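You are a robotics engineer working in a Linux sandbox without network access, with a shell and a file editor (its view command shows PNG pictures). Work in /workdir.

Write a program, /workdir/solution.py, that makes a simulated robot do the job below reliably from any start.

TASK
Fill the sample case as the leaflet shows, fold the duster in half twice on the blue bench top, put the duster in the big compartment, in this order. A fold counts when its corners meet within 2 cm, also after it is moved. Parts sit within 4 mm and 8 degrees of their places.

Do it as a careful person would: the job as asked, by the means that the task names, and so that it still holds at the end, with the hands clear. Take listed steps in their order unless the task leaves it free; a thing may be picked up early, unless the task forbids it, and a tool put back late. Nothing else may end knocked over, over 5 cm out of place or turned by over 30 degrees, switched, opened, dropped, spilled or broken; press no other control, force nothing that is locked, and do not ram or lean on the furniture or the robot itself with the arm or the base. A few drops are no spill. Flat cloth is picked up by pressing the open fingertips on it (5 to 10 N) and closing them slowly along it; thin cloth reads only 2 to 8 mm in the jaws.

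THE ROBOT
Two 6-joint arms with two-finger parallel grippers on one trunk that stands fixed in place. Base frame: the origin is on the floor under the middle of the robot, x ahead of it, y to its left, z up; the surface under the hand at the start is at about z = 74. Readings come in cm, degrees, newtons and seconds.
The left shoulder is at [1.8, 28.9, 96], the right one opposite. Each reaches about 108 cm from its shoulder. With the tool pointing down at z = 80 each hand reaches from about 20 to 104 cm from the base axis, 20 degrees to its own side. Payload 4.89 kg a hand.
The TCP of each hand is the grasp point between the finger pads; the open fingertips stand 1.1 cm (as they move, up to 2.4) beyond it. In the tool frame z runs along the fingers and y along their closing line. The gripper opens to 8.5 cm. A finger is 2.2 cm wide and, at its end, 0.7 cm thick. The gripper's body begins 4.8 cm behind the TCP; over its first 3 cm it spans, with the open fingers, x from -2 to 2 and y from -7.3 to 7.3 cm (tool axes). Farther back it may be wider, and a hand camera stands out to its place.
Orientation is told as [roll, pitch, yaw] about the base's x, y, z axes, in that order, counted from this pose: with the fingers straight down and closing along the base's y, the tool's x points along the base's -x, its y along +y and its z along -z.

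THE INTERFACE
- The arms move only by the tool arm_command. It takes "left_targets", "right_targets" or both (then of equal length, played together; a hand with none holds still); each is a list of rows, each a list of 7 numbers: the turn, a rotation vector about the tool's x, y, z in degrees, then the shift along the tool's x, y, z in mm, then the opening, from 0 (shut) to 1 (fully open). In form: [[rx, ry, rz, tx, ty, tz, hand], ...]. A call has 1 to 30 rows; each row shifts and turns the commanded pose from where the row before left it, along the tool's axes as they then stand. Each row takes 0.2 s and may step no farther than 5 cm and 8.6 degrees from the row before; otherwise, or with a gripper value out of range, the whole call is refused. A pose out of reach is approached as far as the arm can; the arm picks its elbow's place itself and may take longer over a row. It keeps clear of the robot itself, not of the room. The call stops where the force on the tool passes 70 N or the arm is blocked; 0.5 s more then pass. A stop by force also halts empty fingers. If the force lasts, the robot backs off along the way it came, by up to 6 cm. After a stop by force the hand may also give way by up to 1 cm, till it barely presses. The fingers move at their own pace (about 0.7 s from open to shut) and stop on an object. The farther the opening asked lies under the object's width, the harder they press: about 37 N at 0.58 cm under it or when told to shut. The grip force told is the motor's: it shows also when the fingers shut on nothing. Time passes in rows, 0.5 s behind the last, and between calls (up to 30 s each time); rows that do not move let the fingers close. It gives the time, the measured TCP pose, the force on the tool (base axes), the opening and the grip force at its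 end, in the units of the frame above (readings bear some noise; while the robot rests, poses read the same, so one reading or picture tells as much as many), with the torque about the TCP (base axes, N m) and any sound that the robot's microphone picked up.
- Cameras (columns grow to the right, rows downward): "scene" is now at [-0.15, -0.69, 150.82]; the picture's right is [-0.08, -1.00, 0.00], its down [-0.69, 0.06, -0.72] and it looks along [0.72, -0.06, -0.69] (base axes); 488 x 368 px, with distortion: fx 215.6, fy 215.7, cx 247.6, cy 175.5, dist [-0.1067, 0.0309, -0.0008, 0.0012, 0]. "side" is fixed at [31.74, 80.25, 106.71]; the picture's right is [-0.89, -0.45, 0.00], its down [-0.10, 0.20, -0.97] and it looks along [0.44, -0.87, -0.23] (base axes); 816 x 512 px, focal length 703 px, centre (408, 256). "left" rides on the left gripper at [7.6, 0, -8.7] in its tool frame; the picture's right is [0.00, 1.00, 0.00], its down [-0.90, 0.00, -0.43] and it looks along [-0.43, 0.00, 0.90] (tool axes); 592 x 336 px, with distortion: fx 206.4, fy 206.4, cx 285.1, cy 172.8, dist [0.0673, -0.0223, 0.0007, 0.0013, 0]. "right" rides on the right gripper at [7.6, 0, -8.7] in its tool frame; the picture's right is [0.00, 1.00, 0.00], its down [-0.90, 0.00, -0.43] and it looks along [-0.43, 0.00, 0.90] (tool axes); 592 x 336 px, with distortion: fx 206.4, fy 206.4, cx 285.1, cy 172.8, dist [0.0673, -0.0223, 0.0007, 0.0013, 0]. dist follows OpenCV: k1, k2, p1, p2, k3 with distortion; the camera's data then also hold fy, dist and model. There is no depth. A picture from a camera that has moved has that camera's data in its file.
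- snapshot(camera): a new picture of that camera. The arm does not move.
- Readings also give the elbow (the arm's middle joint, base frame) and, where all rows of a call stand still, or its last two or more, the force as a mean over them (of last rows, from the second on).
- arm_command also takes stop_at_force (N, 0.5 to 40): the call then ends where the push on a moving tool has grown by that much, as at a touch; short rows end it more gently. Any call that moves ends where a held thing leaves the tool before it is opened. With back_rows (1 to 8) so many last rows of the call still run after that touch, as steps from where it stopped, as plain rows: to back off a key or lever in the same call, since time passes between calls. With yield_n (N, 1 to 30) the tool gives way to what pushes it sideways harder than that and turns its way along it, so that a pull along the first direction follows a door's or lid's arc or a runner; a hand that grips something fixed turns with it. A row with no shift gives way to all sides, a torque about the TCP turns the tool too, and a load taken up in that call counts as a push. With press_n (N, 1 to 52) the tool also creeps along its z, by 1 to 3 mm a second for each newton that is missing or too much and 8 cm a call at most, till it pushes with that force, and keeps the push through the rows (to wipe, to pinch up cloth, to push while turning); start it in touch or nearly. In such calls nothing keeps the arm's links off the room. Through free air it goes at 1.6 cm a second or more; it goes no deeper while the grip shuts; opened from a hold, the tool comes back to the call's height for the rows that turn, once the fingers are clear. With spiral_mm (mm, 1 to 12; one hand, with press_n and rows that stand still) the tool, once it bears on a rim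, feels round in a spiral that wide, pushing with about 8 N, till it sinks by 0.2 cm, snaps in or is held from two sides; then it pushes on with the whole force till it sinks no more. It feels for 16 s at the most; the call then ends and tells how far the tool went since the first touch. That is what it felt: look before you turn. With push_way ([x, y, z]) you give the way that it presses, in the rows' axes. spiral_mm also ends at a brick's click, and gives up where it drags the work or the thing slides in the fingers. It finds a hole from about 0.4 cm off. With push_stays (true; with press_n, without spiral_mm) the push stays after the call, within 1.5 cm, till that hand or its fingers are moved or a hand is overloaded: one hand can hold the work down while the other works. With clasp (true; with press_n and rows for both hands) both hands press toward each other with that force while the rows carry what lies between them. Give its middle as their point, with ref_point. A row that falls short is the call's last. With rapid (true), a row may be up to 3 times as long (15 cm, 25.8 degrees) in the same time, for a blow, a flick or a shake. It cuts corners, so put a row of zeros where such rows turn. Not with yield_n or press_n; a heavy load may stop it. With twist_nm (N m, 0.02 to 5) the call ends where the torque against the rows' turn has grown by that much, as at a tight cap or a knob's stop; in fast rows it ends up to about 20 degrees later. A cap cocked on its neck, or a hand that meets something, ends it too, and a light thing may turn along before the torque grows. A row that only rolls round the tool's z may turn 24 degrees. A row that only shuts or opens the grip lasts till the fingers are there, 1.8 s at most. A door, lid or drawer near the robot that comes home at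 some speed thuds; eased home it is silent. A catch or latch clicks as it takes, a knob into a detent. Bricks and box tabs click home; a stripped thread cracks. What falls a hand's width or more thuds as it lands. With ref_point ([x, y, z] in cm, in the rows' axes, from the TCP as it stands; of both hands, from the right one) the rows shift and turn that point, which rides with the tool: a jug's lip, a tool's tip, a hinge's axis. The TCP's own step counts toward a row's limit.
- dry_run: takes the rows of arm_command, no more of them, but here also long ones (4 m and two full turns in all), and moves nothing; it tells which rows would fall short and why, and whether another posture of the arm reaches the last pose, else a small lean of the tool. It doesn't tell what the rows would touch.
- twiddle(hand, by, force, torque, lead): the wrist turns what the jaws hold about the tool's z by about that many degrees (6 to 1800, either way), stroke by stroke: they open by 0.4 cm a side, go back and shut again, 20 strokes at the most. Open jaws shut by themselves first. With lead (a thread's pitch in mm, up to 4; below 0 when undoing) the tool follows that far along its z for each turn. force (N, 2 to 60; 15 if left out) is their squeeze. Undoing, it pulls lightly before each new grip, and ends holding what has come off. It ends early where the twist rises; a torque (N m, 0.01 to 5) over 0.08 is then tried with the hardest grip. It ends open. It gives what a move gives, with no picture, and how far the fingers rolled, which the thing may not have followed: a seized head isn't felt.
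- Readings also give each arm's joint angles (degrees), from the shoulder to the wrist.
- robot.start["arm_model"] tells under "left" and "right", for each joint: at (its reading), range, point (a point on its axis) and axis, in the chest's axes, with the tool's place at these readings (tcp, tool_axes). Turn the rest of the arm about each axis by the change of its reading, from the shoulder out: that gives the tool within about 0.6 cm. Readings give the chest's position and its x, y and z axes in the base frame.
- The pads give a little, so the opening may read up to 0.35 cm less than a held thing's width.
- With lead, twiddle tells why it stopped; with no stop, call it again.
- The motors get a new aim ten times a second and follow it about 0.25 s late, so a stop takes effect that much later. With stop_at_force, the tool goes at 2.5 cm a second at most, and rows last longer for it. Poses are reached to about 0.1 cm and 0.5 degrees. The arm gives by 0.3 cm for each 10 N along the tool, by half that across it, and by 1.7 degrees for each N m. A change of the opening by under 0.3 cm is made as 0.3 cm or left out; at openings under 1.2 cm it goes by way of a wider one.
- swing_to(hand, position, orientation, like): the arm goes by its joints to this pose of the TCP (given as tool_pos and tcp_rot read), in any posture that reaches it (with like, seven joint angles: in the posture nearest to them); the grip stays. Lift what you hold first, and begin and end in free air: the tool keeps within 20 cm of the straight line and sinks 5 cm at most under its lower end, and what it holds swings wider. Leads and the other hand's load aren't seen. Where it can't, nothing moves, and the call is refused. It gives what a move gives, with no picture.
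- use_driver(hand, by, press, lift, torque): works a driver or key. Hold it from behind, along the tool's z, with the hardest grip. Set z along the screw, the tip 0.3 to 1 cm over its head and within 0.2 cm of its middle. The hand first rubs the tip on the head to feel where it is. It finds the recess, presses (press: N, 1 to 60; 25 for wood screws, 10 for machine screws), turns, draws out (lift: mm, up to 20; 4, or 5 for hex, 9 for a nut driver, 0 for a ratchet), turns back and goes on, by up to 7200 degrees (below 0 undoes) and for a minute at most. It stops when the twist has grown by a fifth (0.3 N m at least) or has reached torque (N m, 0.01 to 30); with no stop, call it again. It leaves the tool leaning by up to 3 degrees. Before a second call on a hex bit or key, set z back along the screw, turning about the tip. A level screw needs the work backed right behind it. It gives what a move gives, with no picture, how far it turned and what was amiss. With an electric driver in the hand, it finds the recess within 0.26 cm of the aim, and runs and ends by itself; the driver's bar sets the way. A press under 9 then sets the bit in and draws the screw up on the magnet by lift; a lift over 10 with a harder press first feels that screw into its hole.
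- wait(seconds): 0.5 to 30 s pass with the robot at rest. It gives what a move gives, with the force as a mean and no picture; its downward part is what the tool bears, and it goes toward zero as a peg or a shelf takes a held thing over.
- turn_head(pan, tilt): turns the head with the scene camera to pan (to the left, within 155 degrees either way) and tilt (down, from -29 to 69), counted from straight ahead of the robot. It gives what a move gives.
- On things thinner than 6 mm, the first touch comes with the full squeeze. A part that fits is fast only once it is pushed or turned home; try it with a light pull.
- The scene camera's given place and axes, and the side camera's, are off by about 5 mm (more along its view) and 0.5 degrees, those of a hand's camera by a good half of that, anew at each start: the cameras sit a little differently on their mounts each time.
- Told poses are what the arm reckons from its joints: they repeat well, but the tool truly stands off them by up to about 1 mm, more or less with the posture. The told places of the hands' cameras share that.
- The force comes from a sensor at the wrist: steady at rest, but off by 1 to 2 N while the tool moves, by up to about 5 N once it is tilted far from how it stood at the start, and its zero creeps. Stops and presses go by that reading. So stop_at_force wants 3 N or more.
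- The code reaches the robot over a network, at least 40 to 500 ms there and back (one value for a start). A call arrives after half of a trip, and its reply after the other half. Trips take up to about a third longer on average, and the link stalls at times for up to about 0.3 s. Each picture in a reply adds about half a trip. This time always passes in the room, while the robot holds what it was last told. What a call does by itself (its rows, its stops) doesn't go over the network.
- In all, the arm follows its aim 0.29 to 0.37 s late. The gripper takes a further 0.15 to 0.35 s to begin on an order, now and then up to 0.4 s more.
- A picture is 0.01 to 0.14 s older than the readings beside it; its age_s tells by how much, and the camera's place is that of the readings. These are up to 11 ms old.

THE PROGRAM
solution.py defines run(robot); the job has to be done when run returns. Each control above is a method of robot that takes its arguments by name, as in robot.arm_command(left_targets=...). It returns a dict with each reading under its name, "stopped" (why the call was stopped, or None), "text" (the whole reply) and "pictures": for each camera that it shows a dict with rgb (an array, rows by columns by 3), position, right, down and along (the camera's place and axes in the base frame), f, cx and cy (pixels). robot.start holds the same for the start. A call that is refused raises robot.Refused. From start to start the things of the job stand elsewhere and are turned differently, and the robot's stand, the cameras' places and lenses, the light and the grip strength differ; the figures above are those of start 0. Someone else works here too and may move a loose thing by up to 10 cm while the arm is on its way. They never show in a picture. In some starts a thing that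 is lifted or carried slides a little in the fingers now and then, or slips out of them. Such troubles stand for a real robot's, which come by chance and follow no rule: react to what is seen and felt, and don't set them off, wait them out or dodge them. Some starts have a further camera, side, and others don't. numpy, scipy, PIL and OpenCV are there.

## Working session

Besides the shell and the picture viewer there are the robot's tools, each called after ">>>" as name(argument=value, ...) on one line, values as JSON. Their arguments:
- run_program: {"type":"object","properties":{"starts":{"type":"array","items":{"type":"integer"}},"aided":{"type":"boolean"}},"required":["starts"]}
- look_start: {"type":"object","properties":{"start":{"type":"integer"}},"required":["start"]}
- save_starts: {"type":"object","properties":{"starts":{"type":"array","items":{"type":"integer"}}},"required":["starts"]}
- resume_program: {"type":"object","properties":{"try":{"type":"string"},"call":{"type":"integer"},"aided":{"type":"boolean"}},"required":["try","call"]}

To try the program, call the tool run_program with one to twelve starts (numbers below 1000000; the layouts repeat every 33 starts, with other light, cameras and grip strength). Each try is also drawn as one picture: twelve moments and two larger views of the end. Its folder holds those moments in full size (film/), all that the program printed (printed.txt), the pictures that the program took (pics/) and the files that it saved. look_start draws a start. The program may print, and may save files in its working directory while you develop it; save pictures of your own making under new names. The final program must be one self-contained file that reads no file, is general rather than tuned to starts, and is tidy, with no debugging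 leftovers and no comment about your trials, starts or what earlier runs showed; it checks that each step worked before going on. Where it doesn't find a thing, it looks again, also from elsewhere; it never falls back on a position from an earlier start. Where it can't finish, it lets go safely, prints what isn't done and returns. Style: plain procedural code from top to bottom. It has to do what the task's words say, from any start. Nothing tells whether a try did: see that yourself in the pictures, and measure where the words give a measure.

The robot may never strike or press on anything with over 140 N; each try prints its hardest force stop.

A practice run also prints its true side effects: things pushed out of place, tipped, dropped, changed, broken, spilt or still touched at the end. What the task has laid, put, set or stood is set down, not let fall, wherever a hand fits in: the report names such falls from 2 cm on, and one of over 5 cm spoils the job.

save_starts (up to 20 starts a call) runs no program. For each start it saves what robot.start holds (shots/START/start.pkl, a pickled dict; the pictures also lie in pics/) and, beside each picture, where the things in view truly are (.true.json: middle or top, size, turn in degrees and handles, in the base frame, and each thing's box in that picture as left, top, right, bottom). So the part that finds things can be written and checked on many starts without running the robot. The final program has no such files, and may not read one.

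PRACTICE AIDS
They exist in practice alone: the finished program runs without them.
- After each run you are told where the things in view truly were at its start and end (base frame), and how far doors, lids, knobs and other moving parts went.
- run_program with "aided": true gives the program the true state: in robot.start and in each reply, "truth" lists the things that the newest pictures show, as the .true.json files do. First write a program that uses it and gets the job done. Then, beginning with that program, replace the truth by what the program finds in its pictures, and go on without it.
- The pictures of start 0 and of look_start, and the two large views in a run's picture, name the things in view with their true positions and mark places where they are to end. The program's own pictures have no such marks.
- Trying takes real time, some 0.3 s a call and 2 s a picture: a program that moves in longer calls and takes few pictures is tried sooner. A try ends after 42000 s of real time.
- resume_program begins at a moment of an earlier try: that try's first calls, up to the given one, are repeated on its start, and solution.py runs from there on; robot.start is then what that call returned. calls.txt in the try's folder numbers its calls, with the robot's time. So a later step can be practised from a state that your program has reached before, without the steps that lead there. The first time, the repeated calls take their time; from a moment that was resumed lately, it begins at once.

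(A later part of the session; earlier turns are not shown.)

```bash
cd /workdir && cat dev/parts.py; cat dev/m1.py dev/fake.py dev/t14.py
```

```text
# ---------------------------------------------------------------- surveying

def empty_pockets():
    return [name for name in PARTS if name not in state['seated']]


def refit_case(picture, stress=()):
    """Brings the case's place up to date. Returns the picture as it fits the case, or None if the case is not there."""
    case, error, share = fit_case([picture], state['case'], empty_pockets() + list(stress))
    log('   case', case, share, error)
    if share < 0.5 or np.linalg.norm(case[:2] - state['case'][:2]) > 1.5:
        return None
    state['case'] = case
    return corrected(picture, error)


def survey(hand, y, x=69.0, z=112.0):
    """Looks down on the bench from high up, and notes where the case and the loose parts are."""
    park(OTHER[hand])
    travel(hand, leaning(hand, (x, y), z, 0.0, 8.0), opening=JAWS)
    picture = look(hand)
    if state['case'] is None or refit_case(picture) is None:
        case, score = spot_case(picture)
        case, _, share = fit_case([picture], case, empty_pockets())
        log('   spot case', case, score, share)
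        if score > 0.45 and share > 0.6:
            state['case'] = case
    if state['case'] is not None:
        for name in empty_pockets():
            part = spot_part(picture, name)
            if part is not None:
                state['parts'][name] = part
    return picture


def hand_for(y):
    return 'left' if y > 8 else 'right'


def find_case():
    state['case'], last = None, state['case']
    for y in ([] if last is None else [last[1]]) + [-10, 20, -40, 45, 5]:
        survey(hand_for(y), y)
        if state['case'] is not None:
            return True
    state['case'] = last
    return False


def find_part(name):
    for x, dy, z in ((69, -30, 112), (69, 0, 112), (82, -25, 102), (66, -25, 100), (80, 5, 100), (69, -55, 108), (69, 30, 108)):
        if name not in state['parts']:
            y = state['case'][1] + dy
            survey(hand_for(y), y, x, z)
    return state['parts'].get(name)


def calibrate(hand):
    """Finds how the hand's camera sits on its mount, from three views of the case."""
    park(OTHER[hand])
    target = np.array([min(state['case'][0], 78), np.clip(state['case'][1] * SIDE[hand], -10, 60) * SIDE[hand], BENCH])
    pictures = []
    for yaw, distance in ((-75, 30), (0, 42), (75, 30)):
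        q = viewing(hand, target, yaw + bearing(target - shoulder(hand)) / 2, distance)
        if q is not None:
            travel(hand, q, opening=JAWS)
            pictures.append(look(hand))
    if pictures:
        case, error, share = fit_case(pictures, state['case'], empty_pockets(), 0.3)
        log('calibrate', hand, len(pictures), case, error, share)
        if share > 0.7 and abs(error).max() < 1.5:
            state['case'], state['error'][hand] = case, state['error'][hand] + error


# ---------------------------------------------------------------- filling the case
# A hold is the place of a held part in the tool's axes and the tool's pitch against the part.

def hold_of(q, part):
    return axes(q).T @ (part[:3] - q[:3]), heading(q[3]) @ q[4:] - part[4]


def holding(hold, part):
    """The tool's pose that gives a held part this pose."""
    q = pose(part, part[2], part[3], heading(part[3]) * (hold[1] + part[4]))
    q[:3] -= axes(q) @ hold[0]
    return q


def held_part(hand, hold):
    q = where(hand)
    return np.array([*(q[:3] + axes(q) @ hold[0]), q[3], heading(q[3]) @ q[4:] - hold[1]])


def workable(hand, q):
    """Whether the hand can come down to this pose without its camera coming near the leaflet."""
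    camera = q[:3] + axes(q) @ CAMERA
    return camera[0] < max(q[0] + 4.5, 101) and all(reachable(hand, p, 80.2) for p in (q, shifted(q, dz=3), drawn_back(q, 9)))


def grasp_yaws(hand, part, pitch, twist=0, roll=0):
    """The yaws with which the hand can take the part, the one that leaves the wrist most room first."""
    poses = [tips_at(part, part[2], part[3] + twist + flip, 3.0, pitch, roll) for flip in (0, 180)]
    return [q[3] for q in sorted(poses, key=lambda q: abs(posture(hand, q)[4])) if workable(hand, q)]


def hover_shift(pitch):
    """How far beyond its pocket a part has to hover for the camera to see the pocket's near end."""
    return 1.6 if pitch < 15 else 0.0


def insertion(hand, name, pitch):
    """The yaw and the dip with which the hand can put the part in its pocket, or None."""
    for dip in (DIP, -DIP):
        for yaw in grasp_yaws(hand, seat(name), pitch):
            hover = tips_at(seat(name)[:2] + heading(yaw) * hover_shift(pitch), HOVER + 0.5, yaw, 1.2, pitch)
            entry = tips_at(seat(name), FOAM + 1.0, yaw, 1.2, pitch + dip)
            if pitch + dip < 37 and reachable(hand, hover, 80.2) and reachable(hand, entry, 80.2):
                return yaw, dip
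    return None


def take(hand, name, part, yaw, pitch, roll=0, rise=0.15):
    """Looks at the part from close by, feels for the surface beside it and grips it. Returns the hold, or None."""
    width, length, _ = SIZE[name]
    twist = np.radians(abs(wrap(yaw - part[3], 180)))
    across_jaws = length if twist > 1 else width
    opening = min(JAWS, length + 1.2 if twist > 1 else width / np.cos(twist) + 2.2 * np.tan(twist) + 1.6)
    park(OTHER[hand])
    travel(hand, drawn_back(tips_at(part, part[2], yaw, opening, pitch, roll), 9), opening=opening)
    seen = spot_part(look(hand), name)
    log('   seen', seen, 'for', part)
    state['parts'].pop(name, None)
    if seen is None:
        return None
    turn = wrap(seen[3] - part[3], 180)
    if np.linalg.norm(seen[:2] - part[:2]) > 2.0 or abs(turn) > 12:
        state['parts'][name] = seen
        return None
    q = tips_at(seen, seen[2], yaw + turn, opening, pitch, roll)
    go(hand, drawn_back(q, 3.5))
    go(hand, drawn_back(q, 0.5), stop_at_force=4)
    if where(hand)[2] < q[2] + 0.7:
        go(hand, shifted(q, dz=-1.1), step=0.25, stop_at_force=3.5)
    above = where(hand)[2] - q[2]
    log('   touch', above)
    if above > (0.45 if seen[2] == BENCH else 1.0):
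        state['hindered'].add(name)
        go(hand, drawn_back(where(hand), 5))
        return None
    q = shifted(q, dz=above + rise + finger_length(across_jaws) - finger_length(opening))
    go(hand, q)
    jaws([hand], 0.0)
    log('   gap', gap(hand))
    if not across_jaws - 0.35 < gap(hand) < across_jaws + (0.6 if twist < 0.1 else 1.5):
        let_go(hand, opening)
        return None
    return hold_of(where(hand), np.array([*seen[:2], seen[2] + above, q[3], 0.0]))


def let_go(hand, opening):
    jaws([hand], min(opening, JAWS))
    go(hand, shifted(where(hand), dz=3))


def carry(hand, hold, part):
    """Lifts the held part just over the case's rim and brings it to this pose. Returns whether it is still held."""
    width = gap(hand)
    now = held_part(hand, hold)
    height = CARRY if np.linalg.norm(part[:2] - now[:2]) > 3 else HOVER
    if not go(hand, shifted(where(hand), dz=max(height - now[2], 0))):
        go(hand, shifted(holding(hold, part), dz=height - part[2]), holding(hold, part), step=4.0)
    return gap(hand) > width - 0.5


def set_down(hand, hold, name, part):
    """Lays the held part on the bench in this pose, by touch."""
    if carry(hand, hold, part + [0, 0, HOVER - BENCH, 0, 0]):
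        q = holding(hold, part)
        if not go(hand, shifted(q, dz=1.2), stop_at_force=4):
            go(hand, shifted(q, dz=-1.0), step=0.25, stop_at_force=3.5)
        state['parts'][name] = part
    let_go(hand, gap(hand) + 1.6)


def free_spot(near, suits, half=(5.5, 3.6)):
    """A pose for a part on a bare piece of the bench that suits the given test, or None."""
    picture = survey(hand_for(state['case'][1] - 8), state['case'][1] - 8)
    bare = np.uint8((likeness(picture, 'bench') > 0.5) & (picture['light'] > 105)) * picture['shown']
    cloth = np.uint8(likeness(picture, 'yellow') > 0.5)
    cloth = cv2.dilate(cv2.erode(cloth, np.ones((9, 9))), np.ones((35, 35)))
    footprint = np.stack(np.meshgrid(*(np.linspace(-h, h, int(h * 3)) for h in half)), -1)
    spots = [np.array([x, state['case'][1] + dy, BENCH, yaw, 0.0])
             for x in range(66, 92, 2) for dy in range(-56, 42, 2) for yaw in range(0, 180, 30)]
    for spot in sorted(spots, key=lambda spot: np.linalg.norm(spot[:2] - near[0]) + np.linalg.norm(spot[:2] - near[1]) + spot[0]):
        points = placed(spot[[0, 1, 3]], footprint)
        if points[..., 0].min() > 61.5 and sample(bare, project(picture, raised(points, BENCH))).all():
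            ways = np.linspace(near, [spot[:2]] * 2, 30)
            if not sample(cloth, project(picture, raised(ways, BENCH + 2))).any() and suits(spot):
                return spot
    return None


def rough_grasp(name, part):
    """Any way to take the part: the hand, its yaw, pitch and roll. None if there is none."""
    twists = (90, 0) if name in state['hindered'] else (0, 15, -15, 30, -30)
    options = [(twist, pitch, roll) for twist in twists for pitch in range(-35, 36, 5) for roll in (0, 8, -8, 16, -16, 24, -24)]
    for twist, pitch, roll in sorted(options, key=lambda o: twists.index(o[0]) / 2 + abs(o[1]) / 25 + abs(o[2]) / 5):
        for hand in (hand_for(part[1]), OTHER[hand_for(part[1])]):
            for yaw in grasp_yaws(hand, part, pitch, twist, roll):
                return hand, yaw, pitch, roll
    return None


def relay(name, part, suits, half=(5.5, 3.6)):
    """Brings the part to a bare spot that suits the given test. Returns whether it got there."""
    grasp = rough_grasp(name, part)
    state['hindered'].discard(name)
    if grasp is None:
        return False
    hand, yaw, pitch, roll = grasp
    twist = 90 * round(wrap(yaw - part[3], 180) / 90)
    spot = free_spot([part[:2], seat(name)[:2]], lambda spot: grasp_yaws(hand, spot, pitch, twist) and suits(spot), half)
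    log('   relay', grasp, spot)
    hold = None if spot is None else take(hand, name, part, yaw, pitch, roll)
    if hold is None:
        return False
    if roll:
        hold = np.array([0, 0, finger_length(gap(hand)) + 0.5]), pitch
    set_down(hand, hold, name, np.array([*spot[:3], grasp_yaws(hand, spot, pitch, twist)[0], 0.0]))
    if name in state['parts']:
        state['parts'][name] = spot
    return name in state['parts']


def set_upright(name):
    """Rolls a stick that lies on its side back onto its base, holding it by its ends."""
    def rollers(spot):
        return [(hand, yaw) for hand in HANDS[::-1] for yaw in grasp_yaws(hand, spot, 30, 90) if yaw in grasp_yaws(hand, spot, -40, 90)]

    part = find_part(name)
    if part is None or not relay(name, part, rollers, (7.0, 4.5)):
        return
    hand, yaw = rollers(state['parts'][name])[0]
    for first, last in ((-40, 30), (30, -40)):
        hold = take(hand, name, state['parts'][name], yaw, first)
        if hold is None:
            return
        middle = held_part(hand, hold) + [0, 0, 0.6, 0, 0]
        hold = hold_of(where(hand), middle)
        rolled = middle + [0, 0, 0, 0, last - first]
        go(hand, holding(hold, middle + [0, 0, 1.2, 0, 0]), holding(hold, rolled + [0, 0, 1.2, 0, 0]))
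        go(hand, holding(hold, rolled), step=0.25, stop_at_force=3.5)
        let_go(hand, JAWS)
        part = np.array([*middle[:2], BENCH, yaw + 90, 0.0])
        yaws = grasp_yaws(hand, part, 0)
        if not yaws or take(hand, name, part, yaws[0], 0) is None:
            return
        state['parts'][name] = np.array([*where(hand)[:2], BENCH, where(hand)[3], 0.0])
        upright = gap(hand) < ON_ITS_SIDE
        let_go(hand, 3.0)
        if upright:
            return


def dipped(goal, name, dip, inset, z, aside):
    """The part's pose with one end low at the height z, that end lying inset from its place in the pocket."""
    end = -np.sign(dip) * SIZE[name][1] / 2
    low = np.array([*placed(goal[[0, 1, 3]], (end - np.sign(end) * inset, aside)), z, goal[3], dip])
    return nudged(low, np.array([-end, 0, 0, 0, 0]))


def insert(hand, hold, name, yaw, dip):
    """Dips one end of the held part into its pocket, draws it against the pocket's end and levels it.

    Returns 'in', 'lost', or 'held' if the part has to be laid down and taken anew.
    """
    for aside in (0.0, 0.09, -0.09, 0.0):
        goal = seat(name)
        goal[3] = yaw + wrap(goal[3] - yaw, 180)
        if not carry(hand, hold, nudged(goal, np.array([hover_shift(hold[1]), 0, HOVER - FLOOR, 0, 0]))):
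            return 'lost'
        picture = look(hand)
        picture['shown'] *= distance_from(picture, name, held_part(hand, hold)) > 12
        picture = refit_case(picture, [name] * 2)
        if picture is None:
            return 'held'
        part, share = fit_part(picture, name, held_part(hand, hold), (0.5, 0.3, 0.15, 0.3, 2), 9)
        log('   in hand', part_axes(part).T @ (part[:3] - held_part(hand, hold)[:3]), (part - held_part(hand, hold))[3:], share, filled(picture, name, part))
        if share < 0.45 or abs(part[4]) > 10:
            return 'held'
        hold = hold_of(where(hand), part)
        goal = seat(name)
        goal[3] = yaw + wrap(goal[3] - yaw, 180)

        def aim(tilt, inset, z):
            return holding(hold, dipped(goal, name, tilt, inset, z, aside))

        go(hand, aim(dip, 0.4, FOAM + 1.4), aim(dip, 0.4, FOAM + 0.3))
        log('   entry', within(goal[[0, 1, 3]], where(hand)[:2]) - within(goal[[0, 1, 3]], aim(dip, 0.4, FOAM + 0.3)[:2]))
        stopped = go(hand, aim(dip, 0.4, FOAM - 0.45), step=0.25, stop_at_force=3.5)
        log('   dipped', within(goal[[0, 1, 3]], where(hand)[:2]) - within(goal[[0, 1, 3]], aim(dip, 0.4, FOAM + 0.3)[:2]), state['now'][hand + '_wrist_force'])
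        if not stopped:
            go(hand, aim(dip, -0.03, FOAM - 0.45), aim(dip / 2, -0.06, FOAM - 0.4))
            log('   half', state['now'][hand + '_wrist_force'])
            if not go(hand, aim(dip / 4, -0.06, FOAM - 0.4), aim(dip / 100, -0.06, FOAM - 0.3), step=0.2, stop_at_force=6):
                go(hand, aim(dip / 100, -0.03, FLOOR - 0.2), step=0.2, stop_at_force=3.5)
            log('   depth', FOAM - held_part(hand, hold)[2], held_part(hand, hold)[4], state['now'][hand + '_wrist_force'])
            if held_part(hand, hold)[2] < FOAM - 0.25:
                let_go(hand, SIZE[name][0] + 1.0)
                return 'in'
    return 'held'


def sits_well(hand, name, yaw):
    """Looks at the part's pocket from the side, where a part that is not fully down stands out."""
    views = [viewing(hand, seat(name)[:3], turn, 19, aside) for turn in (yaw, yaw + 180) for aside in (13, -13)]
    for q in sorted((q for q in views if q is not None), key=lambda q: abs(wrap(q[3] - yaw)) + q[0])[:2]:
        travel(hand, q)
        picture = look(hand)
        state['seated'].add(name)
        picture = refit_case(picture)
        state['seated'].discard(name)
        if picture is not None and lies_flat(picture, name):
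            return True
    return False


def route(name, part):
    """The hand and its pitch that take the part from this pose straight to its pocket, or None."""
    for pitch in (0, 5, 10, -5, 15, -10, 20, -15, 25, -20, -25, 30):
        for hand in HANDS[::-1]:
            if grasp_yaws(hand, part, pitch) and insertion(hand, name, pitch):
                return hand, pitch
    return None


def put_in(name):
    """One go at bringing a part to its pocket. Returns whether it sits there."""
    part = find_part(name)
    log(name, part, '#%d' % state.get('n', 0), state['now']['time_s'])
    if part is None:
        return False
    way = route(name, part) if part[2] < BENCH + 0.3 and name not in state['hindered'] else None
    if way is None:
        relay(name, part, lambda spot: route(name, spot))
        return False
    hand, pitch = way
    log('   way', way, insertion(hand, name, pitch))
    rise = 0.55 - 0.004 * abs(pitch) if name in STICKS else 0.7
    hold = take(hand, name, part, grasp_yaws(hand, part, pitch)[0], pitch, rise=rise)
    if hold is None:
        return False
    origin = held_part(hand, hold)
    if name in STICKS and gap(hand) > ON_ITS_SIDE:
        let_go(hand, 3.0)
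        state['parts'][name] = origin
        set_upright(name)
        return False
    yaw, dip = insertion(hand, name, pitch)
    outcome = insert(hand, hold, name, yaw, dip)
    log('   outcome', outcome)
    if outcome == 'held':
        set_down(hand, hold, name, origin)
        find_case()
    return outcome == 'in' and sits_well(hand, name, yaw)


def fill_case():
    """Puts the parts in, in the leaflet's order. Returns those that it could not."""
    for _ in range(3):
        for name in empty_pockets():
            if any(put_in(name) for _ in range(8)):
                state['seated'].add(name)
        picture = refit_case(survey(hand_for(state['case'][1]), state['case'][1], z=104))
        if picture is not None:
            log('final', [round(filled(picture, name, seat(name)), 2) for name in PARTS])
            state['seated'] = {name for name in state['seated'] if filled(picture, name, seat(name)) > 0.3}
        if not empty_pockets():
            break
    return empty_pockets()

def run(robot):
    init(robot)
    find_case()
    for hand in HANDS:
        calibrate(hand)
    log('left over', fill_case(), state['now']['time_s'], int(time.time() - T0))
exec(open('/workdir/dev/off.py').read()); exec(open('/workdir/dev/cloth.py').read())
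def rep(*a): pass
VARIANT={'taut':1}
base=shot('006_start16',46)['pic']
def links(hand,q):
    R=axes(q); span,plane,pitch,bend,roll=posture(hand,q); n=np.append(across(heading(plane)),0); f=np.append(heading(plane),0); S=shoulder(hand); off=-SIDE[hand]
    w3=q[:3]-24.2*R[:,2]; link=unit(np.cross(R[:,2],n)); w2=w3-10*link; w1=w2-13.4*off*n
    v=w1-S; a=np.arccos(v[2]/span)-np.arccos(np.clip((span**2+42.5**2-39.2**2)/(85*span),-1,1)); E=S+42.5*(np.sin(a)*f+[0,0,np.cos(a)])
    cam=q[:3]+R@CAMERA
    return {'upper':(S+13.8*off*n,E+13.8*off*n,6),'elbow':(E,E+13.8*off*n,6),'fore':(E,w1,4.5),'w1':(w1,w2,4.2),'w2':(w2-4*link,w3+4*link,4.2),'w3':(w3-3*R[:,2],q[:3]-10*R[:,2],4.0),'fing':(q[:3]-8*R[:,2],q[:3]+1*R[:,2],1.8),'cam':(cam-2*R[:,1],cam+2*R[:,1],2.2)}
def clear(qs):
    A,B=(links(h,qs[h]) for h in HANDS); best=(99,)
    for a,(p,q,r) in A.items():
        P=np.linspace(p,q,12)
        for b,(s,t,u) in B.items():
            d=np.linalg.norm(P[:,None]-np.linspace(s,t,12)[None],axis=-1).min()-r-u
            if d<best[0]: best=(round(d,1),a,b)
    return best
def bench_clear(hand,q):
    best=(99,)
    for a,(p,t,r) in links(hand,q).items():
        if a=='fing': continue
        for x in np.linspace(p,t,8):
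            d=np.hypot(max(state['front']-x[0],0),max(x[2]-74,0))-r
            if (abs(within(state['case'],x[:2]))<CASE+r).all(): d=min(d,x[2]-76.7-r)
            if d<best[0]: best=(round(d,1),a)
    return best
class Fake:
    def __init__(s):
        s.R={h:DOWN.copy() for h in HANDS}; s.p={h:np.array([55.,30*SIDE[h],104]) for h in HANDS}; s.g={h:8.5 for h in HANDS}; s.t=0; s.poly=None; s.n=0
    def read(s):
        o={'stopped':None,'time_s':s.t}
        for h in HANDS:
            o[h+'_tool_pos']=list(s.p[h]); o[h+'_tcp_rot']=list(Rotation.from_matrix(s.R[h]@DOWN).as_euler('xyz',degrees=True)); o[h+'_finger_gap']=max(s.g[h],0.25); o[h+'_wrist_force']=[0,0,0]
        return o
    def arm_command(s,**k):
        import inspect
        who='/'.join([f.function for f in inspect.stack(0)[2:7] if f.function not in('move','go','<module>','<lambda>')][::-1])
        s.n+=1; n=max(len(k.get(h+'_targets') or []) for h in HANDS); assert n<=30; bad={}; near=(99,); bn=(99,); J={}
        for i in range(n):
            for h in HANDS:
                if not k.get(h+'_targets'): continue
                r=np.array(k[h+'_targets'][i]); assert np.linalg.norm(r[:3])<=8.6 and np.linalg.norm(r[3:6])<=50 and 0<=r[6]<=1,r
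                s.p[h]=s.p[h]+s.R[h]@r[3:6]/10; s.R[h]=s.R[h]@Rotation.from_rotvec(r[:3],degrees=True).as_matrix(); s.g[h]=r[6]*8.5
                q=pose_of(s.p[h],s.R[h]); P=posture(h,q)
                if not(15<P[0]<81.2 and P[2]<272 and 12<P[3]<168 and abs(P[4])<170): bad[h]=(q,np.array(P))
                if h in J and abs(np.array(P[1:])-J[h]).max()>30: bad[h+' fast']=(q,np.array(P[1:])-J[h])
                J[h]=np.array(P[1:]); bn=min(bn,bench_clear(h,q))
            near=min(near,clear({h:pose_of(s.p[h],s.R[h]) for h in HANDS}))
        for h,b in bad.items(): print('   unreachable',who,h,*b)
        if near[0]<3: print('   arms near',who,near,len(s.poly),s.p['left'],s.p['right'])
        if bn[0]<1.2: print('   bench near',who,bn)
        for h in HANDS:
            if 'press_n' in k and k.get(h+'_targets'): s.p[h][2]-=0.5
        s.t+=0.2*n+0.9; return s.read()
    def snapshot(s,camera):
        R=s.R[camera]; pic={k:base[k] for k in ('f','fy','cx','cy','dist')}
        pic.update(position=s.p[camera]+R@CAMERA,right=R@[0,1,0],down=R@unit([-.9,0,-.43]),along=R@unit([-.43,0,.9]))
        rgb=np.zeros((336,592,3),np.uint8); rgb[:]=(100,147,200)
        v,u=np.indices((336,592)); xy=unproject(pic,np.stack([u,v],-1),74.2).reshape(336,592,2)
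        side,P=s.poly.pop(0) if len(s.poly)>1 else s.poly[0]; P=np.array([(state['front']+b,lane(side,o)) for b,o in P]); P=P[::int(np.sign(cv2.contourArea(np.float32(P),True)))]
        m=np.all([(xy-a)@across(b-a)>0 for a,b in zip(P,np.roll(P,-1,0))],0); rgb[m]=(240,215,80)
        s.t+=0.5; return {**s.read(),'pictures':{camera:{**pic,'rgb':rgb}}}
def setup(outer,margin,front):
    f=Fake(); state.update(robot=f,now=f.read(),error={h:np.zeros(6) for h in HANDS},gain={h:np.ones(3,np.float32) for h in HANDS},opening={h:8.5 for h in HANDS},
        outer=outer,side='left',front=front,case=np.array([front+21,SIDE[outer]*(margin-14.5),90.]))
    return f
rect=lambda a,b,c,d:[(a,b),(c,b),(c,d),(a,d)]
wedge=lambda b,o:[(b,o),(b+10,o-10),(b+36,o),(b+10,o+10)]
exec(open('/workdir/dev/fake.py').read())
for cfg in (('left',21,58),('left',15,63),('right',15,58),('right',13,63),('right',-6,58),('left',-14,58)):
    f=setup(*cfg); o=state['outer']; print(cfg); T=lambda n,r:print(' ',n,r,round(f.t))
    f.poly=[('left',rect(18,8,32,22)),('left',wedge(6,16)),('left',wedge(-3.5,16))]
    d=take_corner(find_duster()); T('corner',d)
    f.poly=[(o,wedge(-5,16)),(o,wedge(-8,16)),(o,wedge(-1,19)),(o,wedge(-3.5,19)),(o,wedge(-3.5,19))]
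    T('spread',spread(d)); put_down()
    f.poly=[(o,rect(-1,4,29,34)),(o,rect(-3.5,4,26.5,34)),(o,rect(2,4,16,34))]; T('fold',fold(30,lane(o,19)))
    f.poly=[(o,rect(2,4,17,34)),(o,rect(-3.5,5.5,26.5,20.5)),(o,rect(2,5.5,16,20.5))]; T('fold2',fold(15,lane(o,13)))
    f.poly=[(o,rect(2,5.5,17,20.5)),(o,rect(-3.5,5.5,11.5,20.5))]; T('stow',stow(lane(o,13)))
    put_down()
```

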